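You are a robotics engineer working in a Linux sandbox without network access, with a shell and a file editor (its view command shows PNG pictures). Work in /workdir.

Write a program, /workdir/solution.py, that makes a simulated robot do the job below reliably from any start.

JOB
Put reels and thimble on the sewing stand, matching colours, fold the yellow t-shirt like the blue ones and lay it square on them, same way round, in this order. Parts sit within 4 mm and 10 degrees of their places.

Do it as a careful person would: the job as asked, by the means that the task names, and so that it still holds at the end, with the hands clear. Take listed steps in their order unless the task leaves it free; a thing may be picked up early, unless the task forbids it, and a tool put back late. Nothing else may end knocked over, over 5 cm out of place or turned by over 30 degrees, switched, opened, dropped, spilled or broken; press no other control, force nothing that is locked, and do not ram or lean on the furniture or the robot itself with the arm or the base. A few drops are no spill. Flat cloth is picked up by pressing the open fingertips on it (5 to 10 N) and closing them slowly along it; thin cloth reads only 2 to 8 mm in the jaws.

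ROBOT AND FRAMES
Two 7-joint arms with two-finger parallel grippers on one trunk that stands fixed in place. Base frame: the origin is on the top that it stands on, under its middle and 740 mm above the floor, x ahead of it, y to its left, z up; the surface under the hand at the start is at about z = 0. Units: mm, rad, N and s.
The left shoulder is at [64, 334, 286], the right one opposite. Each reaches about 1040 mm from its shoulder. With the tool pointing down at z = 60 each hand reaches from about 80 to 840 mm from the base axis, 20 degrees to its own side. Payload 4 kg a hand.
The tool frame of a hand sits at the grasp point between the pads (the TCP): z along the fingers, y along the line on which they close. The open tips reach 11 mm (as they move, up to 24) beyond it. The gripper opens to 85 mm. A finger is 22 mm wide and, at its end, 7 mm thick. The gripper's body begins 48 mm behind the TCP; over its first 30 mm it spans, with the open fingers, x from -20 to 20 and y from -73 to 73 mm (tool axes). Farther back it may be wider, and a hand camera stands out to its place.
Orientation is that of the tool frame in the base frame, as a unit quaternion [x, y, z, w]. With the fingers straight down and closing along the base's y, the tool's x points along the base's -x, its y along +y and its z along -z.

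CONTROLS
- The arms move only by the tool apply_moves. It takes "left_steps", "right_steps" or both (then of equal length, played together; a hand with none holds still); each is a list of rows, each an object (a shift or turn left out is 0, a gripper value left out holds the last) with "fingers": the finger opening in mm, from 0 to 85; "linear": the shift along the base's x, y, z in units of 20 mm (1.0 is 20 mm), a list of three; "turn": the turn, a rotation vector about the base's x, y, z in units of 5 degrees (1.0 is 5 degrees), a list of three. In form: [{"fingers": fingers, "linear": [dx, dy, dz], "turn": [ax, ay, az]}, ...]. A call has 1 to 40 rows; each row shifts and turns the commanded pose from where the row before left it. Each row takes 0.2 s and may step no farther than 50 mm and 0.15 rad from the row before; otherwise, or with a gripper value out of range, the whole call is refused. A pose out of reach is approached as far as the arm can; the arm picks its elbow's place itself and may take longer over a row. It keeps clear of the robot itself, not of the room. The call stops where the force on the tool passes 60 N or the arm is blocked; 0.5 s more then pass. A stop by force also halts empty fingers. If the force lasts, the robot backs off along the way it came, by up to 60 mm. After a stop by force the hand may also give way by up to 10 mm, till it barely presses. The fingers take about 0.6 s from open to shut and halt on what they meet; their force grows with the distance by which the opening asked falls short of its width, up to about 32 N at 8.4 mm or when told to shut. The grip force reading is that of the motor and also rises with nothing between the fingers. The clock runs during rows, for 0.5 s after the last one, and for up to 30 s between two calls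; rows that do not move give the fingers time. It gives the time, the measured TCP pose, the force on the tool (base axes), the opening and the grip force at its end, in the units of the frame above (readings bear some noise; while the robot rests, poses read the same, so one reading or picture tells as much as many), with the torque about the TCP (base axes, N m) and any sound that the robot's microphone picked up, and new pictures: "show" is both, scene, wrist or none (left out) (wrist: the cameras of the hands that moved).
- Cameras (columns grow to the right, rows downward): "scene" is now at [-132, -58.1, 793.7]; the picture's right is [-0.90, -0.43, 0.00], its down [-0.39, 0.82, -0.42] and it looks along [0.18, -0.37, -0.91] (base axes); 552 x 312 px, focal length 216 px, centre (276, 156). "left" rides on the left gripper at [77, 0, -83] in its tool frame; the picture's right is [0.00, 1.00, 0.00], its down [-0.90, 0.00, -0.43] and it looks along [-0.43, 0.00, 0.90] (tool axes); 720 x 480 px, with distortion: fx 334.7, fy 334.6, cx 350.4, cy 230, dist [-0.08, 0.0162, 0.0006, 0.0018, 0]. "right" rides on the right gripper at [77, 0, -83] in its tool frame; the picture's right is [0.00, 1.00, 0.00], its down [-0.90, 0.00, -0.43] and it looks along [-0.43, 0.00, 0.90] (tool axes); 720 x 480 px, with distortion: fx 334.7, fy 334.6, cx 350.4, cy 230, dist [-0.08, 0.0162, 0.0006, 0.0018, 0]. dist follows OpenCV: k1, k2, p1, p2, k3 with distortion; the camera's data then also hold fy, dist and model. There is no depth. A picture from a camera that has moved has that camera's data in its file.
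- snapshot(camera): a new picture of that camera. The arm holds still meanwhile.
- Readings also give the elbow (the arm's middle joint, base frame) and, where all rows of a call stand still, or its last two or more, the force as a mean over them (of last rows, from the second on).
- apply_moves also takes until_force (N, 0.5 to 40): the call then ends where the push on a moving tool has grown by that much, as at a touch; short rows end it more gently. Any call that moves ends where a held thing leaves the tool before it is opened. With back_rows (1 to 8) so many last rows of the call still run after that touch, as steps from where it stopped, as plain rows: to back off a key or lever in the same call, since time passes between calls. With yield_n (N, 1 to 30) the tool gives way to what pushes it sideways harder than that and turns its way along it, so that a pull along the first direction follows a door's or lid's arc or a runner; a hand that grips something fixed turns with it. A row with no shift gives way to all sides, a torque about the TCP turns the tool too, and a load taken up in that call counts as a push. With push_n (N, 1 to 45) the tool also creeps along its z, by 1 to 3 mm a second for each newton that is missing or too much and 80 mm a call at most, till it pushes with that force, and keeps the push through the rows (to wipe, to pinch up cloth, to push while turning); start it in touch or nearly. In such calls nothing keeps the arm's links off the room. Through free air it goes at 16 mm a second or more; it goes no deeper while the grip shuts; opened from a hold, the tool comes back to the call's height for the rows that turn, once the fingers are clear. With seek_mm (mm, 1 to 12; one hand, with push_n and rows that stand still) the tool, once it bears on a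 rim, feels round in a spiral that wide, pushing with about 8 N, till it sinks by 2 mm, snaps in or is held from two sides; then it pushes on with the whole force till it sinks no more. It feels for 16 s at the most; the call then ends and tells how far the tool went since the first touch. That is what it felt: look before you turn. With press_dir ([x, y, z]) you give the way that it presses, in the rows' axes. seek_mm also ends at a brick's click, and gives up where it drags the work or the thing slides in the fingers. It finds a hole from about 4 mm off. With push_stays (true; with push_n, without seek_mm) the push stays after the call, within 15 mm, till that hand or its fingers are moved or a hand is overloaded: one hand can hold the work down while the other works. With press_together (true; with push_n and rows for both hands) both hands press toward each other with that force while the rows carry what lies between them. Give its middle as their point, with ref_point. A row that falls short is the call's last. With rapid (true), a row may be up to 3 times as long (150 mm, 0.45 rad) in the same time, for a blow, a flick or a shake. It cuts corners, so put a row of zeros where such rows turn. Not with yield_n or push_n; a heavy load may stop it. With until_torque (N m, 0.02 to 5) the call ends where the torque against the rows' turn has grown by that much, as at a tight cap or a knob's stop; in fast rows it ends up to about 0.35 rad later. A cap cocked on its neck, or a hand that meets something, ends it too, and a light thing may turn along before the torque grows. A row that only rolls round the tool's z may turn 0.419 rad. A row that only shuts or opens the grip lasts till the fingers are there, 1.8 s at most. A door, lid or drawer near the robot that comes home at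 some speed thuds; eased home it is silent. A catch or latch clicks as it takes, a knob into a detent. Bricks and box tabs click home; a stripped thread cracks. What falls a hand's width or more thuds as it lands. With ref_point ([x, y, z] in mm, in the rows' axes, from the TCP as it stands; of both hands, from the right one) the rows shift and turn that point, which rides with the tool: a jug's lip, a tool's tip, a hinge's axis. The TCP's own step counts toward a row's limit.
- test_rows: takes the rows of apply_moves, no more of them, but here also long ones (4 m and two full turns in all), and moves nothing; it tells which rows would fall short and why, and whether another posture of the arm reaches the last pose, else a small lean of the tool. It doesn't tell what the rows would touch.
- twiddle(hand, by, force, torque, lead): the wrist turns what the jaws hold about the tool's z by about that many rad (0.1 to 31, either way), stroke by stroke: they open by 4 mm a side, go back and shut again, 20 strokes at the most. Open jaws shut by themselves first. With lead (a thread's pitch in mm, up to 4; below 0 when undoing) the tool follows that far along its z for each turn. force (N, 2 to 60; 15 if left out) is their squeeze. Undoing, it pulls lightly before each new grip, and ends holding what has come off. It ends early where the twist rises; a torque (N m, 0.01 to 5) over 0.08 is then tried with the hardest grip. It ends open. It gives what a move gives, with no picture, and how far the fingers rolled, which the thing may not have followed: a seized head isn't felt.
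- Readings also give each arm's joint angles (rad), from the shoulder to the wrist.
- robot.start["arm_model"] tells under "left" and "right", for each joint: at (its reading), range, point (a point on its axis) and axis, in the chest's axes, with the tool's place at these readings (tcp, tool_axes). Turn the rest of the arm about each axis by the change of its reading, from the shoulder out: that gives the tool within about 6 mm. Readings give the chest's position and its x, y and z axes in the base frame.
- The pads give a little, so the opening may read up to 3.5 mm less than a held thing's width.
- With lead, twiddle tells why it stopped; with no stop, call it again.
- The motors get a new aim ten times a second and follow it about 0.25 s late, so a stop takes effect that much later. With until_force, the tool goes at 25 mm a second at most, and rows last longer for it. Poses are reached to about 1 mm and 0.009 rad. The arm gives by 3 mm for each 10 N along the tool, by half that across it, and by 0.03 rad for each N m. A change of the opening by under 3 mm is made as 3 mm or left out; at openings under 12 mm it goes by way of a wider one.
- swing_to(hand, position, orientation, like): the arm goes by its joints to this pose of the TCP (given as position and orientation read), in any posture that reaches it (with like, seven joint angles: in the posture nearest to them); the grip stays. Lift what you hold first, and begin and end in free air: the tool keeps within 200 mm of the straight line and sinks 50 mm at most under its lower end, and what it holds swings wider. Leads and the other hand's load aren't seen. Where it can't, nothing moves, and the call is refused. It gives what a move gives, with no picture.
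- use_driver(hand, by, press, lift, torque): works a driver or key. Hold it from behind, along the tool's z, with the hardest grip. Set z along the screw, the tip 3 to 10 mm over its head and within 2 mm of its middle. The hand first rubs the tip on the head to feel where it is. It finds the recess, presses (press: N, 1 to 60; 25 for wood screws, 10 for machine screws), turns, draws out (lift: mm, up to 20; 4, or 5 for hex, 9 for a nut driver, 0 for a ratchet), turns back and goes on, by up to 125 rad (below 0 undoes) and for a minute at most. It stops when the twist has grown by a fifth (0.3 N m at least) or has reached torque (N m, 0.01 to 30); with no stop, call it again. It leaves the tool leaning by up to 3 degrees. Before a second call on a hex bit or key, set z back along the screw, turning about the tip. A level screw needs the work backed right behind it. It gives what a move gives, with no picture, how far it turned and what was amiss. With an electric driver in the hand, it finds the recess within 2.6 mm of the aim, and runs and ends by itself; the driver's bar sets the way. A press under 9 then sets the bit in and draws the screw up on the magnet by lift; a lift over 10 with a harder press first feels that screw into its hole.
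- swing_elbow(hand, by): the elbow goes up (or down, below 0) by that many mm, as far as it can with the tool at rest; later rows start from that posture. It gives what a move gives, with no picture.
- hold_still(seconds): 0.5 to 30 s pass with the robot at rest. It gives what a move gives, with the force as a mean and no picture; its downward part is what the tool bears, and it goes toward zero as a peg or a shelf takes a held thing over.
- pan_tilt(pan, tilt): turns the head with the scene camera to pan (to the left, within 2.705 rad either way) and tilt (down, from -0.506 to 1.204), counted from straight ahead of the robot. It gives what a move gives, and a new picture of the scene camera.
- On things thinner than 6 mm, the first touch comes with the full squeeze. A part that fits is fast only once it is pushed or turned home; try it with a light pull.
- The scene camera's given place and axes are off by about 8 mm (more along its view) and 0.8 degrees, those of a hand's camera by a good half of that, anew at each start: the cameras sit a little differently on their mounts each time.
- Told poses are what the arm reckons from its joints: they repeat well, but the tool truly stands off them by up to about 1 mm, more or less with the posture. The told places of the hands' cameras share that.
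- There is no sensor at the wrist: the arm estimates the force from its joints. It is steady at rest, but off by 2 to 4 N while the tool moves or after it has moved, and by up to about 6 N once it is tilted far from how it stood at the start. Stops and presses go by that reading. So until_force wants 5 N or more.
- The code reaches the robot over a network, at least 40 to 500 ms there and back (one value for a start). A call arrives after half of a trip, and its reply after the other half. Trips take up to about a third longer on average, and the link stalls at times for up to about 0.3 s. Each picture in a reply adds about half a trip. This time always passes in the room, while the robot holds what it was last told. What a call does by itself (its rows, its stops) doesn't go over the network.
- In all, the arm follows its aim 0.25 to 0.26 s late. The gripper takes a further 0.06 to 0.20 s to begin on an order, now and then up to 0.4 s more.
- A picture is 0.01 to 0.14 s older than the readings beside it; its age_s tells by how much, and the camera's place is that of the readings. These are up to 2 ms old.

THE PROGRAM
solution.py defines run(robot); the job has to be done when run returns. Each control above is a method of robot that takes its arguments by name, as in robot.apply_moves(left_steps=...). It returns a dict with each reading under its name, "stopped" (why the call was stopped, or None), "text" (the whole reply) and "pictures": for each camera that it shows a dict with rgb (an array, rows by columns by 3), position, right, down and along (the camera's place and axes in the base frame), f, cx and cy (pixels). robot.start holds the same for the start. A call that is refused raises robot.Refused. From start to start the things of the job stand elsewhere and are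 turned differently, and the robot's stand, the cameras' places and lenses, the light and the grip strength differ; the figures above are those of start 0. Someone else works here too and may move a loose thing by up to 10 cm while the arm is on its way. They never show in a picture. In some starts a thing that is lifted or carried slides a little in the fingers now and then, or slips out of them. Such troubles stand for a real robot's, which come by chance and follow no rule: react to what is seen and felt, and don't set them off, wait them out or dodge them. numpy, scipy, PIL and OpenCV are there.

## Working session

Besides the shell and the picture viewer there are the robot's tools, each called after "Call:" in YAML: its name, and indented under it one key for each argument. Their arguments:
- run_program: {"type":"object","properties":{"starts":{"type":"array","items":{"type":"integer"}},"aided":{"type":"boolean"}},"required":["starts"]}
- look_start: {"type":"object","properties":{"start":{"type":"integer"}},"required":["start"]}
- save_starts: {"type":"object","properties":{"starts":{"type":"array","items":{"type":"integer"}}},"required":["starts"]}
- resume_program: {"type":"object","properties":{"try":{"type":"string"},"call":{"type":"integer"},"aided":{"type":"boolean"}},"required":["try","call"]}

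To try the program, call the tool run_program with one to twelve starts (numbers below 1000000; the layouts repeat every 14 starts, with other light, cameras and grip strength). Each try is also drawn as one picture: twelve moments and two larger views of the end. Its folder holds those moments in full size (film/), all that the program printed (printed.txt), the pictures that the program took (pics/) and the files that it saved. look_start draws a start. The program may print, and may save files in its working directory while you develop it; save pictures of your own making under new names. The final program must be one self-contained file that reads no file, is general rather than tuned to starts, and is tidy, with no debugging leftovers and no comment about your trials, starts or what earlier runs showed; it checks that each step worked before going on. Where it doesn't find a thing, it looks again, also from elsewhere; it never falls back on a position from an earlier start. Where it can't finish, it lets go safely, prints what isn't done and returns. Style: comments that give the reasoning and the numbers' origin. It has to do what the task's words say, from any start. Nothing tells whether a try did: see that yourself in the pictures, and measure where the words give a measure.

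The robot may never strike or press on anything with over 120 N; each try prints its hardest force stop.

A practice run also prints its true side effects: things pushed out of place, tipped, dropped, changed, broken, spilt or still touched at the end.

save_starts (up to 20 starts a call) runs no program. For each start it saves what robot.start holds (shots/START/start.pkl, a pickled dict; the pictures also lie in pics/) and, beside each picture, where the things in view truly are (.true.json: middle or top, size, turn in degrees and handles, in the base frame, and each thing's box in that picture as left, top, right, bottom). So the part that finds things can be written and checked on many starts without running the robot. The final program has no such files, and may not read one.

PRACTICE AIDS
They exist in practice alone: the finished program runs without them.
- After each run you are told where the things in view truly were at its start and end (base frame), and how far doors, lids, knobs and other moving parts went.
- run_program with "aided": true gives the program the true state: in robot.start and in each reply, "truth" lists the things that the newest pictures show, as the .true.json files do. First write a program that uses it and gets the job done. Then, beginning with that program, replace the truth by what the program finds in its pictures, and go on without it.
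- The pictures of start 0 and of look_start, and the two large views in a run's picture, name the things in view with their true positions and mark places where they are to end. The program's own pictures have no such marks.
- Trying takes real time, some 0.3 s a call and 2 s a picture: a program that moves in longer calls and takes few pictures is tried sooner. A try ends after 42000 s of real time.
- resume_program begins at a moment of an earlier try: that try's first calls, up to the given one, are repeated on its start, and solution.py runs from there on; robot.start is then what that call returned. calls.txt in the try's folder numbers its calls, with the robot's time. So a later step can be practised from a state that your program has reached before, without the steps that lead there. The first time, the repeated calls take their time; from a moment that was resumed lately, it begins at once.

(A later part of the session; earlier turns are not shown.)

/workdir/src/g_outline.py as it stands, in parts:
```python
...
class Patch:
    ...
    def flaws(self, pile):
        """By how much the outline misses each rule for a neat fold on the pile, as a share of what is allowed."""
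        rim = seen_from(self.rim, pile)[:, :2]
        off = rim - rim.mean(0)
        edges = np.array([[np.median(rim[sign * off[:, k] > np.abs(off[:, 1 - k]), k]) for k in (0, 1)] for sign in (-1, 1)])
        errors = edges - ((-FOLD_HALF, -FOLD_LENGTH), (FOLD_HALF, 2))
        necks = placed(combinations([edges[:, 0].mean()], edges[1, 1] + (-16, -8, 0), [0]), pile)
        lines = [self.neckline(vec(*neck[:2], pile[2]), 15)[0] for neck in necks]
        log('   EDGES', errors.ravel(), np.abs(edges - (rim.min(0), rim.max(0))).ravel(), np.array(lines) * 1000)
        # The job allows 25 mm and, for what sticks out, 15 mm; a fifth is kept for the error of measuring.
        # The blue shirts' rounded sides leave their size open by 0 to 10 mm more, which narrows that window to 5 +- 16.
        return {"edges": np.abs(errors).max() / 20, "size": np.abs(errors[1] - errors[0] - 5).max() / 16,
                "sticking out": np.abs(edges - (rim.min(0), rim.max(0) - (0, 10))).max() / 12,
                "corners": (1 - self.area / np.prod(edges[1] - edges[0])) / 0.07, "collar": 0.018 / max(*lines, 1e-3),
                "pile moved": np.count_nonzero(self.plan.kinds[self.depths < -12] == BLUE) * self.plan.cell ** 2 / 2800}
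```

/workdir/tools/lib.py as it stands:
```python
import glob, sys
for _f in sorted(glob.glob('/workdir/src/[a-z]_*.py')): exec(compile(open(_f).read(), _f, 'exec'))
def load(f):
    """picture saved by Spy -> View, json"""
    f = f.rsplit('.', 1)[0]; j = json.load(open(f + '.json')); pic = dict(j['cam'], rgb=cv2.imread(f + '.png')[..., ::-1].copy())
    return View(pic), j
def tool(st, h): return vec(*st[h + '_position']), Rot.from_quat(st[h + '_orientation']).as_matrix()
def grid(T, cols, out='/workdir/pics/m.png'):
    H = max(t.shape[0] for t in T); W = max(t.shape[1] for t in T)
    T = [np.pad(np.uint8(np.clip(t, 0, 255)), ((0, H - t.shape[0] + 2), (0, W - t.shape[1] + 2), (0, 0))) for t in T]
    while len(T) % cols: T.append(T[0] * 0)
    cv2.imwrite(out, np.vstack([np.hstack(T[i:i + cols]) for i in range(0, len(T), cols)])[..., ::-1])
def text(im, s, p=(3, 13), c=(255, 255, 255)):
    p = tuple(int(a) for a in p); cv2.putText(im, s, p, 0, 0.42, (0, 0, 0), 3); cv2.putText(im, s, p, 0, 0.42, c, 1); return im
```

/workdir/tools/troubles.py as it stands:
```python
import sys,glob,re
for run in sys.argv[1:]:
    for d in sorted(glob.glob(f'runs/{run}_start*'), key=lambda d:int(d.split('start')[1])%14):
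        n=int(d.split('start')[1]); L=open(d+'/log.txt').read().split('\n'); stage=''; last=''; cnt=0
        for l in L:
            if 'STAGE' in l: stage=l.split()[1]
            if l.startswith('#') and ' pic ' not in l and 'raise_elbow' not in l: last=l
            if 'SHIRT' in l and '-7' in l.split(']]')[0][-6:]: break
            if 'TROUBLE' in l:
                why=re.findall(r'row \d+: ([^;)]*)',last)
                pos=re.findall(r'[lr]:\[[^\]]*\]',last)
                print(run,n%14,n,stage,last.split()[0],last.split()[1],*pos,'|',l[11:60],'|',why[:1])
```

```bash
cd /workdir && cat src/e_scene.py; cat tools/ortho.py tools/at.sh tools/seq.py; python3 tools/troubles.py 028 | cut -c1-220
```

```text
# ---------------------------------------------------------------- the survey

YAWS = np.arange(16) * np.pi / 8
DOWN = tool_axes(-UP, X)
CAMERA = vec(77, 0, -83)    # a hand camera's place in its tool frame


def leaning(yaw, lean=0.0):
    """Fingers down with the camera toward `yaw`; a lean swings the fingers to the camera's side and lifts it."""
    return turn(UP, yaw) @ turn(Y, -lean) @ DOWN


def viewpoint(spot, R, angle, distance, fingers=None):
    """The hand's place from which its camera sees a spot this far off the fingers' direction."""
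    return Key(spot - R @ (CAMERA + distance * vec(-np.sin(angle), 0, np.cos(angle))), R, fingers)


def grip_cost(body, hand, key):
    """How awkward a grip is for the arm, and for the open fingers between other things."""
    q, cost = body.posture(hand, key, rounds=6)
    cost += 2 * sum(norm(p - key.p) < 60 for p in body.missed[hand])
    pads = key.p + np.outer((0.5, -0.5), (key.fingers + 8) * key.R[:, 1])
    return cost + 0.01 * q[6] ** 2 + 0.005 * (np.maximum(22 - body.room.gap(pads), 0) ** 2).sum()


class Scene:
    """The robot with what it knows of the top and the larger things on it."""

    def __init__(self, robot):
        self.body = Body(robot)
        self.eyes = Eyes(self.body)
        self.table, self.cloth = None, {}

    def explore(self):
        """Finds the top with the head alone, so that the hands know where they may go to look closer."""
        room = self.body.room
        sweep = [self.eyes.view("scene", self.body.call("pan_tilt", pan=pan, tilt=1.15)["pictures"]["scene"])
                 for pan in (-1.1, 1.1, 0)]
        self.table = Table(sweep)
        room.low, room.high = self.table.walls
        views = self.survey()
        self.table = Table(sweep + views)
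        room.low, room.high = self.table.walls
        leaflet = find_leaflet(sweep + views, self.table)
        if leaflet is not None:
            # Its print shows a stand and reels, so it is masked in every picture.
            self.eyes.leaflet = placed(LEAFLET_BULK, leaflet)
            rows = ((25, 30, 75), (75, 35, 170), (150, 50, 270))  # from the foot: distance, radius, height
            room.things["leaflet"] = [(*placed((along, back, 0), leaflet)[:2], radius, height)
                                      for back, radius, height in rows for along in range(-180, 181, 45)]
            for view in views:
                view.cover(self.eyes.leaflet)
        self.note_cloth(views)
        return views

    def survey(self, variant=0):
        """Pictures of the whole top from four places along it; each variant looks from other sides."""
        (_, right), (front, left) = self.table.edges
        x = np.clip(front - 110, 330, 400) - (0, 50, 50, -60)[variant % 4]
        stations = np.linspace(left - 190, right + 190, 4)
        views = []
        for ys in (stations[1::2], stations[::2]):
            yaw = (0, 1.1, -1.1, 0)[variant % 4]
            lean = 0.45 - np.arctan2(x + CAMERA[0] - self.table.middle[0], 500) if yaw == 0 else 0.15
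            reply = self.body.move({h: Key(vec(x, y, 420), leaning(yaw, lean), 85) for h, y in zip(HANDS, ys)},
                                   show="wrist")
            views += [self.eyes.view(h, reply["pictures"][h]) for h in HANDS]
        return views

    def note_cloth(self, views):
        """Tells the planner where the shirts lie."""
        plan = Plan(views, self.table.middle, np.ptp(self.table.edges, axis=0) / 2, cell=6.0, z=20.0)
        for name, kind, height in (("pile", BLUE, 45), ("shirt", YELLOW, 65)):
            patch = plan.patch(plan.kinds == kind)
            if patch.any():
                rim = plan.contour(patch)[::4]
                self.cloth[name] = rim.mean(0)
                self.body.room.things[name] = [(*(p + 12 * unit(rim.mean(0) - p))[:2], 15, height) for p in rim]

    def open_spot(self, hand, near):
        """A place on the bare top, in easy reach of a hand and not far from a point."""
        spots = self.table.spots(20)
        free = np.minimum(self.body.room.gap(spots), self.table.inside(spots) + 30)
        stretch = np.abs(norm(spots - at(self.body.arm[hand].shoulder)) - 420)
        return spots[np.argmin(0.3 * stretch + 0.05 * norm(spots - near) - np.minimum(free, 110))]

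    def look_from(self, hand, *keys):
        return self.eyes.view(hand, self.body.travel(hand, *keys, show="wrist")["pictures"][hand])

    def look_at(self, spot, slant, distance, sides=YAWS, aims=(0.45, 0.15)):
        """A picture of a spot, `slant` rad off the vertical, from as near to one of some sides as an arm can."""
        options = []
        for hand in sorted(HANDS, key=lambda h: norm(self.body.arm[h].shoulder - spot)):
            if not options or cheapest(options)[0] > 0.6:
                for yaw in sides[0] + YAWS[::2]:
                    for R, angle in zip((leaning(yaw, aims[0] - slant), leaning(yaw + np.pi, aims[1] + slant)), aims):
                        # Where the hand has to lean, it is placed anew so that the spot stays in the picture.
                        q, cost = self.body.posture(hand, viewpoint(spot, R, angle, distance), rounds=8)
                        key = viewpoint(spot, self.body.arm[hand].pose(q)[1], angle, distance, 85)
                        cost += grip_cost(self.body, hand, key) + 0.5 * np.abs(wrap(yaw - vec(*sides))).min() ** 2
                        options.append((cost + 0.02 * norm(turn_between(self.body.axes(hand), R)), hand, key))
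        _, hand, key = cheapest(options)
        self.body.make_way(hand, [key])
        return self.look_from(hand, key)

    def overlook(self, spot):
        """A picture from each hand; together they show 48 by 100 cm about a spot, clear of the fingers."""
        keys = {h: viewpoint(at(spot) + SIDE[h] * 140 * Y, DOWN, 0.33, 490, 85) for h in HANDS}
        reply = self.body.move(keys, show="wrist")
        return [self.eyes.view(h, reply["pictures"][h]) for h in HANDS]
"""ortho.py run tags [starts] : rows = tries, columns = stages, top-down views"""
exec(open('/workdir/tools/lib.py').read())
class Rb:
    def __init__(s, st): s.start = dict(st, arm_model=ARM_MODEL); s.start['chest position'] = [0, 0, 285.7]
def replay(d):
    """all pictures of a try as corrected views"""
    out = []; eyes = None
    for f in sorted(glob.glob(d + '/v*.png')):
        j = json.load(open(f[:-4] + '.json')); _, cam, tag = os.path.basename(f)[:-4].split('_', 2)
        if eyes is None:
            eyes = Eyes.__new__(Eyes); eyes.body = Body(Rb(j['st'])); eyes.lights = {h: [] for h in HANDS}; eyes.leaflet = np.zeros((0, 3)); eyes.fix = {h: np.zeros(6) for h in HANDS}
        out.append((f, cam, tag, j, eyes))
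    return out
def getview(rec):
    f, cam, tag, j, eyes = rec; eyes.body.state.update(j['st'])
    if 'fix' in j and cam in HANDS and not os.environ.get('REFIX'): eyes.fix[cam] = vec(*j['fix'][cam]); eyes.lights[cam] = [0] * 9
    return eyes.view(cam, dict(j['cam'], rgb=cv2.imread(f)[..., ::-1].copy()))
def groups(d, tags=None):
    G = []
    for r in replay(d):
        if r[1] == 'scene' or (tags and r[2] not in tags): continue
        if G and G[-1][-1][2] == r[2] and r[3]['call'] - G[-1][-1][3]['call'] <= 3: G[-1].append(r)
        else: G.append([r])
    return G
def picture(views, mid, half, cell, z=4):
    W = []
    for v in views:
        w = copy(v); w.colour = v.rgb * (130 / np.median(v.rgb[np.abs(v.colour).max(2) < .1], 0)).astype(np.float32); W.append(w)
    p = Plan(W, mid, half, cell, z); return p, np.uint8(np.clip(p.colour, 0, 255)).copy()
def zoom(v, c, parts=(), half=60, k=2, label=''):
    uv = np.int32(np.clip(v.project(c), half, vec(720, 480) - half)); im = np.uint8(np.clip((v.rgb / np.percentile(v.rgb, 90)) ** .8 * 170, 0, 255))[uv[1] - half:uv[1] + half, uv[0] - half:uv[0] + half]
    im = cv2.resize(im, None, fx=k, fy=k, interpolation=cv2.INTER_CUBIC)
    for p in parts:
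        for q in ((v.project(part_edges(v, p.name, p.centre[None], p.axis[None])).reshape(-1, 2) - uv + half + .5) * k).astype(int):
            if (q >= 0).all() and (q < len(im)).all(): im[q[1], q[0]] = (0, 255, 255)
    return text(im, label)
if __name__ == '__main__':
    run, tags = sys.argv[1], sys.argv[2].split(','); cell = float(os.environ.get('CELL', 2.2)); rows = []
    ds = [f'/workdir/runs/{run}_start{s}' for s in sys.argv[3:]] or sorted(glob.glob(f'/workdir/runs/{run}_start*'), key=lambda d: int(d.split('start')[1]))
    for d in ds:
        row = []
        for g in groups(d, tags):
            t = g[-1][3]['truth'].get('yellow t-shirt'); V = [getview(r) for r in g]
            p = Plan(V, np.mean([v.ground(vec(350, 200)) for v in V], 0), 450, 6); m = p.patch(p.kinds == YELLOW); mid = (p.points[m].min(0) + p.points[m].max(0)) / 2 if m.any() else p.points.mean((0, 1))
            p, im = picture(V, mid, vec(*eval(os.environ.get('HALF', '250,270'))), cell, 50 if g[0][2] == 'end' else 4)
            im = im[::-1].copy()
            if t and not os.environ.get('PLAIN'):
                for k, c in zip('0123N', t['own_corners'] + [t['neck']]):
                    u = p.cells(vec(*c)); text(im, k, (u[0] - 4, len(im) - u[1] + 4), (255, 120, 255))
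            row.append(text(im, f"{d.split('start')[1]} {g[0][2]} #{g[0][3]['call']}"))
        rows.append(row)
    if os.environ.get('COLS'): grid(sum(rows, []), int(os.environ['COLS']))
    else:
        n = max(map(len, rows)); grid(sum([r + [r[0] * 0] * (n - len(r)) for r in rows if r], []), n)
#!/bin/bash
# at.sh run start call before after
f=/workdir/runs/$1_start$2/log.txt; n=$(grep -n "^#$3 " $f | head -1 | cut -d: -f1); echo "== $2"; sed -n "$((n>$4 ? n-$4 : 1)),$((n+$5))p" $f | grep -v " pic " | sed 's/F\[[^]]*\]//g; s/out of reach, approached as far as the arm can//' | cut -c1-${W:-240}
import sys, re, glob
for d in sorted(glob.glob(f'/workdir/runs/{sys.argv[1]}_start*'), key=lambda d: int(d.split('start')[-1]) % 14):
    n = int(d.split('start')[-1])
    if sys.argv[2:] and str(n) not in sys.argv[2:]: continue
    o = []
    for l in open(d + '/log.txt'):
        w = l.split()
        if not w: continue
        if w[0] == 'STAGE': o.append(' ' + {'grab': '|G', 'spread': 's', 'flatten': 'F', 'halve': 'H', 'finish': 'END', 'push': 'push', 'pat': 'pat', 'unflip': 'U'}.get(w[1], w[1]))
        elif w[0] == 'LENGTH': o.append(w[1])
        elif w[0] == 'CUFFS': o.append('+-'[w[1] == '-1'] + '(' + ','.join(str(abs(int(x))) + ':' + y for x, y in re.findall(r'\[(-?\d+), -?(\d+)\]', l)) + ')')
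        elif w[0] == 'SITE': o.append('h' + l.split('[')[-1].split()[2].rstrip('.'))
        elif w[0] == 'CHOSEN' and len(w) == 3: o.append(f'c{w[1]}a{float(w[2]):.1f} ')
        elif w[0] == 'TROUBLE': o.append('!')
        elif w[0] == 'NEAT': v = eval(l.split('NEAT')[1]); k = max(v, key=v.get); o.append('=OK' if v[k] < 1 else f'={k[:5]}{v[k]}')
    print(n % 14, n, ''.join(o))
028 0 1008  #26 let_go r:[328,-705,140] | the green part is not where it was | []
028 2 1010 finish #206 lay l:[200,147,337] r:[345,179,338] | stopped in row 13 (left hand): the arm was blocke | []
028 2 1010 grab #224 trail l:[381,-190,238] r:[331,-582,186] | a shirt is not to be seen | []
028 2 1010 grab #238 trail l:[383,-190,237] r:[332,-580,186] | a shirt is not to be seen | []
028 2 1010 grab #252 trail l:[382,-189,238] r:[332,-581,187] | a shirt is not to be seen | []
028 2 1010 grab #266 trail l:[382,-190,238] r:[331,-581,187] | a shirt is not to be seen | []
028 2 1010 grab #280 trail l:[382,-190,237] r:[332,-581,187] | a shirt is not to be seen | []
028 2 1010 grab #294 trail l:[382,-190,237] r:[332,-580,186] | a shirt is not to be seen | []
028 2 1010 grab #308 trail l:[381,-192,236] r:[332,-581,186] | a shirt is not to be seen | []
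028 2 1010 grab #322 trail l:[382,-191,238] r:[331,-581,186] | a shirt is not to be seen | []
028 2 1010 spread #427 let_go l:[127,-79,113] | the fingers shut on nothing | []
028 2 1010 spread #438 let_go l:[127,-75,112] | the fingers shut on nothing | []
028 7 1029  #11 survey l:[401,637,420] r:[400,55,421] | the stand is not to be seen | []
028 7 1029 spread #99 trail l:[520,-254,485] r:[559,-525,319] | stopped in row 11 (left hand): the arm was blocke | []
028 7 1029 spread #119 trail l:[521,-262,487] r:[560,-525,322] | stopped in row 11 (left hand): the arm was blocke | []
028 7 1015 spread #508 trail l:[257,192,345] r:[276,-42,258] | stopped in row 10 (left hand): the held thing lef | []
028 7 1015 flatten #549 make_way l:[341,682,380] | there is no free way for the right hand | []
```

```bash
cd /workdir && cat src/b_motion.py
```

```text
# ---------------------------------------------------------------- the arms

TIP = 24.0          # shut fingertips reach this far beyond the TCP (data sheet)
BITE = 17.0         # pinched cloth sits this far beyond the TCP, just inside the tips

# A waypoint: the point `reach` mm along the fingers goes to p.  R is the wished
# orientation; `firm` weighs it about the tool's x, y and z, so that a hand that
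# is far out or close to its own base may lean where the step allows it.
# On the way there the wrist may `unwind` from its stop by a whole turn.
Key = namedtuple("Key", "p R fingers firm reach unwind", defaults=(None, None, (1, 1, 1), 0.0, True))
EXACT = (40, 40, 40)


def finger_reach(opening):
    """How far the tips stand beyond the TCP: they swing on an arc, from 24 mm shut to 11 mm open."""
    return TIP - 13.0 * (opening / 85.0) ** 2.5


def on_mast(z):
    """The middle of the head's mast, which leans back by 1 in 5 (measured in pictures)."""
    return (12 - 0.2 * z) * X + z * UP


class Arm:
    """Kinematics from robot.start["arm_model"], with balls for the arm's bulk."""

    # (link, height in the upright arm above the shoulder, radius), sized from pictures of the arm
    LINK_BALLS = ((1, 105, 50), (1, 210, 48), (2, 315, 48), (2, 421, 58),
                  (3, 525, 46), (3, 630, 42), (4, 735, 48), (5, 810, 42))
    # (x, y, z in the tool frame, radius): flange, its sensor head, gripper body,
    # knuckles, hand camera and, last, the fingers
    TOOL_BALLS = ((0, 0, -165, 44), (55, 25, -165, 24), (55, -25, -165, 24), (-35, 0, -125, 30),
                  (0, 0, -100, 42), (0, 42, -62, 24), (0, -42, -62, 24), (82, 0, -93, 28),
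                  (0, 0, -25, 24), (0, 0, 8, 15))

    def __init__(self, hand, model, chest):
        self.side = SIDE[hand]
        self.limits = np.array(model["range"], float)
        self.rest = np.array(model["at"], float)
        self.points = np.array(model["point"]) + chest
        self.cross = np.array([np.cross(np.eye(3), a) for a in unit(model["axis"])])
        self.tcp = np.array(model["tcp"]) + chest
        self.axes = Rot.from_matrix(np.array(model["tool_axes"]).T).as_matrix()
        self.shoulder = at(self.points[0], self.points[1, 2])
        R, t = (a[0] for a in self._links(np.zeros((1, 7))))
        self.link = np.array([b[0] for b in self.LINK_BALLS] + [6] * len(self.TOOL_BALLS))
        self.radius = np.array([b[-1] for b in self.LINK_BALLS + self.TOOL_BALLS], float)
        # The room kept from the other arm: the robot's own guard stops two links 22 mm apart, two hands 5 mm apart.
        self.berth = self.radius + np.where(self.link < 6, 32, 14)
        self.centres = np.array([R[k].T @ (self.shoulder + h * UP - t[k]) for k, h, _ in self.LINK_BALLS]
                                + [self.tcp + self.axes @ b[:3] for b in self.TOOL_BALLS])

    def _links(self, Q):
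        angle = (Q - self.rest)[:, :, None, None]
        R = np.eye(3) + np.sin(angle) * self.cross + (1 - np.cos(angle)) * (self.cross @ self.cross)
        t = self.points[..., None] - R @ self.points[..., None]
        for k in range(1, 7):
            t[:, k] = R[:, k - 1] @ t[:, k] + t[:, k - 1]
            R[:, k] = R[:, k - 1] @ R[:, k]
        return R, t[..., 0]

    def poses(self, Q):
        """TCP, tool axes and ball centres for each row of joint angles."""
        R, t = self._links(Q)
        balls = (R[:, self.link] @ self.centres[..., None])[..., 0] + t[:, self.link]
        return R[:, 6] @ self.tcp + t[:, 6], R[:, 6] @ self.axes, balls

    def pose(self, q):
        return tuple(a[0] for a in self.poses(q[None]))

    def elbow_up(self, tcp, R):
        """Closed-form posture with the elbow on top; it ignores the links' 12 mm offsets."""
        upper, fore, hand = (norm(a - b) for a, b in ((self.points[3], self.points[1]),
                                                      (self.points[5], self.points[3]),
                                                      (self.tcp, self.points[5])))
        wrist = tcp - hand * R[:, 2] - self.shoulder
        bend = np.arccos(np.clip((wrist @ wrist - upper ** 2 - fore ** 2) / (2 * upper * fore), -0.8, 0.9))
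        lift = (np.arctan2(norm(wrist[:2]), wrist[2])
                - np.arctan2(fore * np.sin(bend), upper + fore * np.cos(bend)))
        W = turn(Y, -lift - bend) @ turn(UP, -bearing(wrist)) @ R * (-1, -1, 1)
        q = vec(-self.side * bearing(wrist), lift, 0, bend, self.side * np.arctan2(W[1, 2], W[0, 2]),
                np.arccos(np.clip(W[2, 2], -1, 1)), self.side * np.arctan2(W[2, 1], -W[2, 0]))
        return np.clip(q, *self.limits.T)


class Room:
    """What the arms keep off: the top, upright cylinders on it, and walls."""

    def __init__(self, arms):
        # x, y, radius, height: the foot of the head's mast with its bracket, and the arms' feet
        self.fixed = [(-40, 0, 35, 120), (25, 0, 45, 120)] + [(*a.shoulder[:2], 55, 340) for a in arms]
        self.things = {}
        self.low, self.high = vec(-2000, -2000), vec(2000, 2000)

    def gap(self, points, without=None):
        posts = np.array(self.fixed + [c for name, group in self.things.items() if name != without for c in group], float)
        out = norm(points[..., None, :2] - posts[:, :2]) - posts[:, 2]
        over = points[..., None, 2] - posts[:, 3]
        gap = np.hypot(np.maximum(out, 0), np.maximum(over, 0)) + np.minimum(np.maximum(out, over), 0)
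        walls = np.minimum(points[..., :2] - self.low, self.high - points[..., :2])
        return np.minimum(np.minimum(gap.min(-1), walls.min(-1)), norm(points - on_mast(points[..., 2:])) - 28)


class Body:
    """The robot's newest readings, and moves through waypoints for one hand or both."""

    CLEARANCE = 14.0
    # Kept from each joint's ends, because the robot places the elbow a little
    # differently from this model.  The upper arm stays off the vertical, the
    # elbow off the stretched arm, and the wrist bends one way only.
    SPARE = np.array([(0.3, 0.3), (2.42, 0.3), (0.5, 0.5), (0.35, 0.1), (0.3, 0.3), (2.4, 0.1), (0.2, 0.2)])

    def __init__(self, robot):
        self.robot = robot
        self.state = dict(robot.start)
        chest = vec(*self.state["chest position"])
        self.arm = {h: Arm(h, self.state["arm_model"][h], chest) for h in HANDS}
        self.room = Room(self.arm.values())
        self.jammed, self.missed = set(), {h: [] for h in HANDS}

    def call(self, control, **arguments):
        try:
            reply = getattr(self.robot, control)(**arguments)
        except self.robot.Refused as refusal:
            raise Trouble(f"{control} was refused: {refusal}") from None
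        self.state.update(reply)
        return reply

    def position(self, hand, reach=0.0):
        return vec(*self.state[hand + "_position"]) + reach * self.axes(hand)[:, 2]

    def axes(self, hand):
        return Rot.from_quat(self.state[hand + "_orientation"]).as_matrix()

    def joints(self, hand):
        return vec(*self.state[hand + "_joint angles"])

    def opening(self, hand):
        return self.state[hand + "_grip_width"]

    def force(self, hand):
        return vec(*self.state[hand + "_ft_force"])

    def _strain(self, hand, Q, key, other):
        """Weighted misfits of the postures Q for a waypoint; `other` holds the other arm's balls."""
        arm = self.arm[hand]
        tcp, R, balls = arm.poses(Q)
        twist = Rot.from_matrix(key.R.T @ R).as_rotvec()
        low, high = arm.limits[:, 0] + self.SPARE[:, 0], arm.limits[:, 1] - self.SPARE[:, 1]
        gap = self.room.gap(balls)
        gap[:, :-2] = np.minimum(gap[:, :-2], balls[:, :-2, 2] + 6)
        gap[:, [0, -2, -1]] = np.inf  # the arm is joined to its foot, and the fingers are meant to touch
        tool = slice(len(arm.LINK_BALLS), None)
        own = norm(balls[:, tool, None] - balls[:, None, :3]) - arm.radius[:3]
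        gap[:, tool] = np.minimum(gap[:, tool], own.min(-1))
        crowding = [np.maximum(self.CLEARANCE + arm.radius - gap, 0)]
        if other is not None:
            apart = (norm(balls[:, :, None] - other) - arm.berth).min(-1)
            crowding.append(np.maximum(arm.berth - apart, 0))
        return np.hstack([0.5 * (tcp + key.reach * R[:, :, 2] - key.p), twist * key.firm,
                          30 * (np.maximum(Q - high, 0) + np.minimum(Q - low, 0)),
                          1.5 * Q[:, 2:3] * (0.25 + np.abs(np.sin(Q[:, 1:2]))), 0.12 * np.hstack(crowding)])

    def _settle(self, hand, q, key, other, rounds):
        """Damped Gauss-Newton steps on the strain; gives the posture and its cost."""
        probe = np.vstack([np.zeros(7), 1e-4 * np.eye(7)])
        shares = vec(0, 0.1, 0.3, 0.6, 1)[:, None]
        for _ in range(rounds):
            strain = self._strain(hand, q + probe, key, other)
            slope = (strain[1:] - strain[0]) / 1e-4
            step = -np.linalg.solve(slope @ slope.T + 0.02 * np.eye(7), slope @ strain[0])
            trials = q + shares * step * min(1, 0.4 / (np.abs(step).max() + 1e-9))
            # The position weighs so much that each trial is first pulled back onto it.
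            tcp, R, _ = self.arm[hand].poses(trials)
            aim = strain[0, :3] + (trials - q) @ slope[:, :3]
            trials += (aim - 0.5 * (tcp + key.reach * R[:, :, 2] - key.p)) @ np.linalg.pinv(slope[:, :3], 0.02)
            costs = (self._strain(hand, trials, key, other) ** 2).sum(1)
            q, cost = trials[costs.argmin()], costs.min()
            if costs[0] - cost < 1e-4:
                break
        return q, cost

    def posture(self, hand, key, near=None, other=None, rounds=20):
        """The best posture for a waypoint and its cost: about the square of the lean it needs, in rad."""
        seeds = [self.arm[hand].elbow_up(key.p - key.reach * key.R[:, 2], key.R)]
        if near is not None and np.abs(near - seeds[0]).max() > 0.7:
            seeds = [near] + seeds * bool(key.unwind or np.abs(near - seeds[0]).max() < np.pi)
        found = [self._settle(hand, q, key, other, rounds) for q in seeds]
        travel = [0 if near is None else 0.01 * norm(q - near) ** 2 for q, _ in found]
        return found[np.argmin([cost + way for (_, cost), way in zip(found, travel)])]

    def balls(self, hand, q=None):
        return self.arm[hand].pose(self.joints(hand) if q is None else q)[2]

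    def _postures(self, starts, keys):
        """Postures of both arms at a waypoint for each hand that moves, and what they cost."""
        ends, costs = dict(starts), {}
        for h in keys:
            ends[h] = self.posture(h, keys[h], starts[h])[0]
        if len(keys) == 2:  # each arm gives way by half
            ends = {h: (q + self._settle(h, q, keys[h], self.balls(OTHER[h], ends[OTHER[h]]), 4)[0]) / 2 for h, q in ends.items()}
        for h in list(keys) * len(keys):
            ends[h], costs[h] = self._settle(h, ends[h], keys[h], self.balls(OTHER[h], ends[OTHER[h]]), 6)
        return ends, sum(costs.values())

    def effort(self, ways, bound=np.inf):
        """How awkward a plan is, up to a bound."""
        postures, total = {h: self.joints(h) for h in HANDS}, 0.0
        for keys in zip(*ways.values()):
            if total > bound:
                break
            ends, cost = self._postures(postures, dict(zip(ways, keys)))
            travel = max(np.abs(ends[h] - postures[h]).max() for h in ways)
            total += cost + 0.01 * travel ** 2 + 0.003 * sum(ends[h][6] ** 2 for h in ways)
            postures = ends
        return total

    def _leg(self, starts, keys, step):
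        """Postures, row by row, on the straight way from the postures `starts` to a waypoint for each hand."""
        ends = self._postures(starts, keys)[0]
        ways, count = {}, 1
        for h, key in keys.items():
            tcp, R, _ = self.arm[h].pose(starts[h])
            p, spin = tcp + key.reach * R[:, 2], turn_between(R, self.arm[h].pose(ends[h])[1])
            # The shortest turn may run the wrist into its stop; then the joints show the way.
            halfway = self.arm[h].pose((starts[h] + ends[h]) / 2)[1]
            by_joints = norm(turn_between(turn(spin, norm(spin) / 2) @ R, halfway)) > 0.5
            ways[h] = p, R, spin, by_joints
            angle = np.abs(ends[h] - starts[h]).max() if by_joints else norm(spin)
            count = int(max(count, np.ceil(norm(key.p - p) / step), np.ceil(angle / 0.13)))
        now, track = dict(starts), []
        for done in range(count):
            share = (done + 1) / count
            for h, (p, R, spin, by_joints) in ways.items():
                wish = (self.arm[h].pose(starts[h] + share * (ends[h] - starts[h]))[1] if by_joints
                        else turn(spin, share * norm(spin)) @ R)
                key = keys[h]._replace(p=p + share * (keys[h].p - p), R=wish, firm=np.maximum(keys[h].firm, 3))
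                now[h] = self._settle(h, now[h] + (ends[h] - now[h]) / (count - done), key,
                                      self.balls(OTHER[h], now[OTHER[h]]), 3)[0]
            track.append(dict(now))
        return track

    def rows(self, ways, step=45.0):
        """Rows for apply_moves that take each hand through its list of waypoints."""
        postures = {h: self.joints(h) for h in HANDS}
        last = {h: (self.position(h), self.axes(h)) for h in ways}
        rows = {h: [] for h in ways}
        for keys in zip(*ways.values()):
            keys = {h: k if k.R is not None else k._replace(R=last[h][1]) for h, k in zip(ways, keys)}
            origin = {h: last[h][0] + k.reach * last[h][1][:, 2] for h, k in keys.items()}
            track = self._leg(postures, keys, step)
            for index, postures in enumerate(track):
                steps = {}
                for h, key in keys.items():
                    R = self.arm[h].pose(postures[h])[1]
                    if index == len(track) - 1 and norm(turn_between(R, key.R)) < 0.01:
                        R = key.R
                    tcp = origin[h] + (index + 1) / len(track) * (key.p - origin[h]) - key.reach * R[:, 2]
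                    steps[h] = tcp - last[h][0], turn_between(last[h][1], R)
                    last[h] = tcp, R
                # A row may step 50 mm and 0.15 rad, in units of 20 mm and 5 degrees.
                parts = int(max(max(norm(s) / 49.5, norm(w) / 0.149) for s, w in steps.values())) + 1
                for h, (shift, spin) in steps.items():
                    row = {"linear": (shift / parts / 20).tolist(), "turn": (np.degrees(spin) / parts / 5).tolist()}
                    if keys[h].fingers is not None:
                        row["fingers"] = float(keys[h].fingers)
                    rows[h] += [row] * parts
        return rows

    def play(self, rows, show="none", **options):
        """Runs rows, at most 40 or about 70 degrees of turning to a call; a stop not asked for is a trouble.
        The reply lists under "short" the hands that fell behind, which ends the rows too."""
        count = len(next(iter(rows.values())))
        turning = max(sum(norm(row.get("turn", [0])) for row in r) for r in rows.values())
        for some in np.array_split(np.arange(count), max(-(-count // 40), round(turning / 14))):
            for hand in rows if turning > 1 else ():
                self.raise_elbow(hand)
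            aims = {h: self.position(h) + 20 * sum(vec(*r[k].get("linear", [0])) for k in some) for h, r in rows.items()}
            reply = self.call("apply_moves", **{h + "_steps": [r[k] for k in some] for h, r in rows.items()},
                              show=show if some[-1] == count - 1 else "none", **options)
            short = [h for h in rows if norm(self.position(h) - aims[h]) > 25]
            if reply["stopped"]:
                self.jammed.update(h for h in rows if "blocked" in reply["stopped"])
                if "until_force" not in options and "push_n" not in options:
                    raise Trouble(reply["stopped"])
            if reply["stopped"] or short:
                break
        return {**reply, "short": short}

    def raise_elbow(self, hand, limit=0.42):
        """Turns of the tool swing the elbow sideways, while the plans count on it being within 10 cm of the top."""
        q = self.joints(hand)
        if abs(q[2]) * (0.25 + abs(np.sin(q[1]))) > limit:
            self.call("swing_elbow", hand=hand, by=150)
            q = self.joints(hand)
            if q[1] < 0 and abs(q[2]) > 1.2:
                self.jammed.add(hand)
                raise Trouble(f"the {hand} elbow went up on the far side of its shoulder")

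    def move(self, ways, step=45.0, **options):
        """Takes each hand through its waypoints.  If one falls behind, an elbow may be in its way."""
        ways = {h: [way] if isinstance(way, Key) else way for h, way in ways.items()}
        for elbows in ((), HANDS):
            for hand in elbows:
                self.raise_elbow(hand, 0.12)
            reply = self.play(self.rows(ways, step), **options)
            if not reply["short"]:
                return reply
        for hand in reply["short"]:
            self.jammed.add(hand)
            self.missed[hand].append(ways[hand][-1].p)
        raise Trouble(f"the {hand} hand did not get where it should")

    def _snags(self, hand, way):
        """How deep the arm would cut into a margin of 6 mm around anything, row by row."""
        arm, postures, depths = self.arm[hand], {h: self.joints(h) for h in HANDS}, []
        other = self.balls(OTHER[hand])
        for key in way:
            for postures in self._leg(postures, {hand: key}, 45.0):
                balls = self.balls(hand, postures[hand])
                gap = np.minimum(self.room.gap(balls), (norm(balls[:, None] - other) - arm.berth).min(1))
                # The robot's own guard stops a hand some 35 mm sooner at the foot of its arm.
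                foot = norm(balls[:, :2] - arm.shoulder[:2]) - 90 + np.maximum(balls[:, 2] - 340, 0)
                gap[len(arm.LINK_BALLS):] = np.minimum(gap, foot)[len(arm.LINK_BALLS):]
                cramped = 0.05 * max(230 - norm(balls[-1, :2] - arm.shoulder[:2]), 0)  # the arm is folded up tight there
                depths.append(np.maximum(arm.radius + 6 - gap, 0)[1:].max() + cramped)
        return depths

    def travel(self, hand, *keys, **options):
        """A move that goes round whatever stands in the straight way to its first waypoint."""
        here, goal = self.position(hand), keys[0].p
        halfway = self.arm[hand].pose((self.joints(hand) + self.posture(hand, keys[0])[0]) / 2)
        aside, best = unit(np.cross(UP, goal - here)), ([], self._snags(hand, keys[:1]))
        vias = [at(halfway[0], max(here[2], goal[2])), at(halfway[0], 380)]
        for via in vias + [(here + goal) / 2 + d * aside + 40 * UP for d in (110, -110, 240, -240)]:
            if any(best[1]):
                detour = [Key(via, halfway[1], keys[0].fingers)]
                best = min(best, (detour, self._snags(hand, detour + [keys[0]])), key=lambda way: sum(way[1]))
        if max(best[1]) > max(best[1][0], min(best[1][-1], 35), 16):  # the balls are 10 mm bulkier than the arm
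            self.missed[hand].append(keys[-1].p)
            raise Trouble(f"there is no free way for the {hand} hand")
        return self.move({hand: best[0] + list(keys)}, **options)

    def rest(self, hand, outward=0.1, reach=450, height=380):
        way = toward(SIDE[hand] * outward)
        return Key(at(self.arm[hand].shoulder + reach * way, height), tool_axes(-UP, way))

    def make_way(self, hand, keys):
        """Takes the other arm out of the room that this one needs at these waypoints."""
        other, radius = OTHER[hand], self.arm[hand].radius
        needed = np.array([self.balls(hand, self.posture(hand, key)[0]) for key in keys])

        def gap(q):
            return (norm(needed[:, :, None] - self.balls(other, q)) - radius - radius[:, None]).min()

        if gap(None) < 110:
            rests = [self.rest(other, a, *place) for a in (-0.3, 0.1, 0.5, 0.9) for place in ((300, 450), (450, 380))]
            costs = [cost + max(130 - gap(q), 0) / 100 + 0.01 * norm(q - self.joints(other))
                     for q, cost in (self.posture(other, rest, other=self.balls(hand)) for rest in rests)]
            self.travel(other, rests[np.argmin(costs)])

    def unjam(self):
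        """Brings an arm that rows could not move on back to rest by its joints."""
        while self.jammed:
            hand = self.jammed.pop()
            rest = self.rest(hand)
            for _ in range(3):
                away = 26 * UP + sum(20 * unit(at(self.position(hand) - p))
                                     for p in (self.arm[hand].shoulder, self.position(OTHER[hand])))
                self.call("apply_moves", **{hand + "_steps": [{"linear": (away / 20).tolist()}] * 2})
                with suppress(Trouble):
                    self.call("swing_to", hand=hand, position=rest.p.tolist(), like=self.posture(hand, rest)[0].tolist(),
                              orientation=Rot.from_matrix(rest.R).as_quat().tolist())
                    break

    def persist(self, step):
        """Does a step, and does it anew after a trouble."""
        for _ in range(3):
            self.unjam()
            with suppress(Trouble):
                return step()
        raise Trouble("the arms do not get free")

    def shift(self, shifts, step=45.0, fingers=None, **options):
        """A straight move of each hand by its own vector, without a turn."""
        count = int(max(norm(s) for s in shifts.values()) / step) + 1
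        grip = {} if fingers is None else {"fingers": float(fingers)}
        return self.play({h: [{"linear": (s / count / 20).tolist(), **grip}] * count
                          for h, s in shifts.items()}, **options)

    def grip(self, hands, *openings):
        """Takes the fingers through the openings given, a row for each."""
        return self.play({h: [{"fingers": float(w)} for w in openings] for h in hands})
```

```bash
cd /workdir && for s in 1008 1009 1010 1011 1012 1013 1014 1015 1029 1017 1018 1019; do echo == $s; grep -E "EDGES|NEAT" runs/028_start$s/log.txt | sed "s/'//g; s/sticking out/stick/; s/pile moved/mv/" | paste - - | tr -s ' ' | cut -c1-200; done; HALF=150,150 CELL=1.15 COLS=6 python3 tools/ortho.py 028 end
```

```text
== 1008
 EDGES [-8.7 -4.5 4.2 7.1] [3.9 3. 2.7 9.7] [40. 37.1 10.6]	 NEAT {edges: 0.43, size: 0.49, stick: 0.33, corners: 0.13, collar: 0.45, mv: 0.0}
 EDGES [-10.6 -4.3 4.2 6.9] [ 2.3 2.5 4. 10.2] [37.2 40.1 12.6]	 NEAT {edges: 0.53, size: 0.61, stick: 0.34, corners: 0.12, collar: 0.45, mv: 0.0}
== 1009
 EDGES [ 0.3 -3.9 -0. 0.1] [ 2.8 7.4 3.1 12.7] [50.5 45.9 35.3]	 NEAT {edges: 0.2, size: 0.33, stick: 0.61, corners: -0.11, collar: 0.36, mv: 0.0}
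 EDGES [-2.9 -4.8 2. -0. ] [ 2.9 5.8 3.5 10.6] [47.2 47.1 32.9]	 NEAT {edges: 0.24, size: 0.01, stick: 0.48, corners: -0.04, collar: 0.38, mv: 0.0}
== 1010
 EDGES [ 2.9 12.3 7.3 11.6] [ 1.9 10.4 16.7 14.8] [53.9 50.6 51.9]	 NEAT {edges: 0.62, size: 0.36, stick: 1.4, corners: -0.5, collar: 0.33, mv: 0.38}
== 1011
 EDGES [ 4.1 -2.7 -1.2 1.4] [ 2.1 5.3 4.5 16. ] [42.4 43.2 40.9]	 NEAT {edges: 0.2, size: 0.64, stick: 0.5, corners: -0.14, collar: 0.42, mv: 0.02}
 EDGES [ 2.7 -3.2 4.2 0.7] [ 2.5 4.8 2.7 14. ] [48.3 46. 45.3]	 NEAT {edges: 0.21, size: 0.22, stick: 0.4, corners: -0.15, collar: 0.37, mv: 0.0}
== 1012
 EDGES [ 0.6 1.9 -6.7 8.4] [ 1.8 2.3 2.6 12.8] [36.7 35.6 33.5]	 NEAT {edges: 0.42, size: 0.77, stick: 0.23, corners: -0.18, collar: 0.49, mv: 0.02}
 EDGES [-0.5 1.4 -4.9 8.5] [ 1.5 2. 2.4 12.2] [42.6 43.9 41.1]	 NEAT {edges: 0.42, size: 0.58, stick: 0.2, corners: -0.17, collar: 0.41, mv: 0.0}
== 1013
 EDGES [-1.9 2.8 5.2 2.5] [ 2.4 8.7 3.9 12.4] [ 9. 49.9 47.6]	 NEAT {edges: 0.26, size: 0.33, stick: 0.72, corners: 0.1, collar: 0.36, mv: 0.03}
 EDGES [-5.3 2. 7.2 3.7] [ 1.9 7.5 2.1 12.8] [ 7.4 44.4 44.8]	 NEAT {edges: 0.36, size: 0.46, stick: 0.63, corners: 0.24, collar: 0.4, mv: 0.02}
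== 1014
 EDGES [-0.7 -7. 5.8 0.1] [ 2.4 3.7 10.7 3.7] [42.8 39.7 38.8]	 NEAT {edges: 0.35, size: 0.13, stick: 0.89, corners: 0.15, collar: 0.42, mv: 0.0}
 EDGES [-2.2 -4.6 8.9 -0.9] [2.2 5.6 9.2 4.1] [42.7 42.3 40.1]	 NEAT {edges: 0.45, size: 0.38, stick: 0.77, corners: 0.1, collar: 0.42, mv: 0.0}
== 1015
 EDGES [-14.3 -23.2 -0.2 -49.1] [ 3. 19.4 5.8 18.9] [-6.9 -7.1 -7.7]	 NEAT {edges: 2.46, size: 1.93, stick: 1.62, corners: 0.29, collar: 18.0, mv: 0.01}
 EDGES [ 41.4 -5.2 7.7 -117.1] [30.4 2.7 12. 22.2] [5.9 5. 2.6]	 NEAT {edges: 5.85, size: 7.3, stick: 2.53, corners: -0.03, collar: 3.07, mv: 0.0}
 EDGES [ -8.6 -21.4 6.2 -26.8] [ 3.9 16.3 5. 15.6] [ 4.7 2.5 48. ]	 NEAT {edges: 1.34, size: 0.65, stick: 1.36, corners: -0.02, collar: 0.37, mv: 0.08}
 EDGES [ 14.3 -15.3 14.1 -61.5] [ 3.2 4. 5.1 17.8] [-4.5 -2.7 -0.3]	 NEAT {edges: 3.08, size: 3.2, stick: 0.65, corners: 0.36, collar: 18.0, mv: 0.0}
== 1029
 EDGES [-17. -8.1 -3.6 -1.1] [ 6.1 8.8 1.8 11. ] [35.2 38.6 17.9]	 NEAT {edges: 0.85, size: 0.53, stick: 0.73, corners: 0.08, collar: 0.47, mv: 0.01}
 EDGES [-19.2 -6.7 -2. -1.1] [ 3.7 5.1 3.3 12.4] [39.8 39.4 22.1]	 NEAT {edges: 0.96, size: 0.77, stick: 0.43, corners: -0.04, collar: 0.45, mv: 0.0}
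== 1017
 EDGES [-5.7 0.4 0.6 5. ] [ 1.5 2. 3.3 10.8] [10.2 49.9 49.6]	 NEAT {edges: 0.29, size: 0.08, stick: 0.28, corners: -0.14, collar: 0.36, mv: 0.0}
 EDGES [-8.8 0.5 2.3 4.1] [1.7 2.1 3.1 9.9] [12.2 49.4 48.2]	 NEAT {edges: 0.44, size: 0.38, stick: 0.26, corners: -0.1, collar: 0.36, mv: 0.0}
== 1018
 EDGES [-15.3 -4.2 13.3 11.5] [13.5 6.5 7.7 10.3] [ 9.6 43.2 42.2]	 NEAT {edges: 0.77, size: 1.48, stick: 1.13, corners: -0.06, collar: 0.42, mv: 0.0}
 EDGES [-12.9 3.1 12.2 9.1] [ 5.5 8.9 6.9 13.6] [26. 43.6 46.5]	 NEAT {edges: 0.65, size: 1.26, stick: 0.74, corners: -0.16, collar: 0.39, mv: 0.0}
 EDGES [-12.4 3.4 15.4 9.9] [ 8.4 8.4 6.1 14. ] [39.2 45.6 47.5]	 NEAT {edges: 0.77, size: 1.42, stick: 0.7, corners: -0.09, collar: 0.38, mv: 0.0}
== 1019
 EDGES [-2.8 -5.7 -2.3 -0.5] [ 3.5 2.6 2.5 13.8] [ 6.7 50.3 48.9]	 NEAT {edges: 0.28, size: 0.28, stick: 0.31, corners: -0.19, collar: 0.36, mv: 0.0}
 EDGES [-4.6 -5.2 1.8 -0.3] [ 3.4 2.8 2.4 11.9] [ 5.5 44.1 42.1]	 NEAT {edges: 0.26, size: 0.09, stick: 0.28, corners: -0.08, collar: 0.41, mv: 0.0}
```

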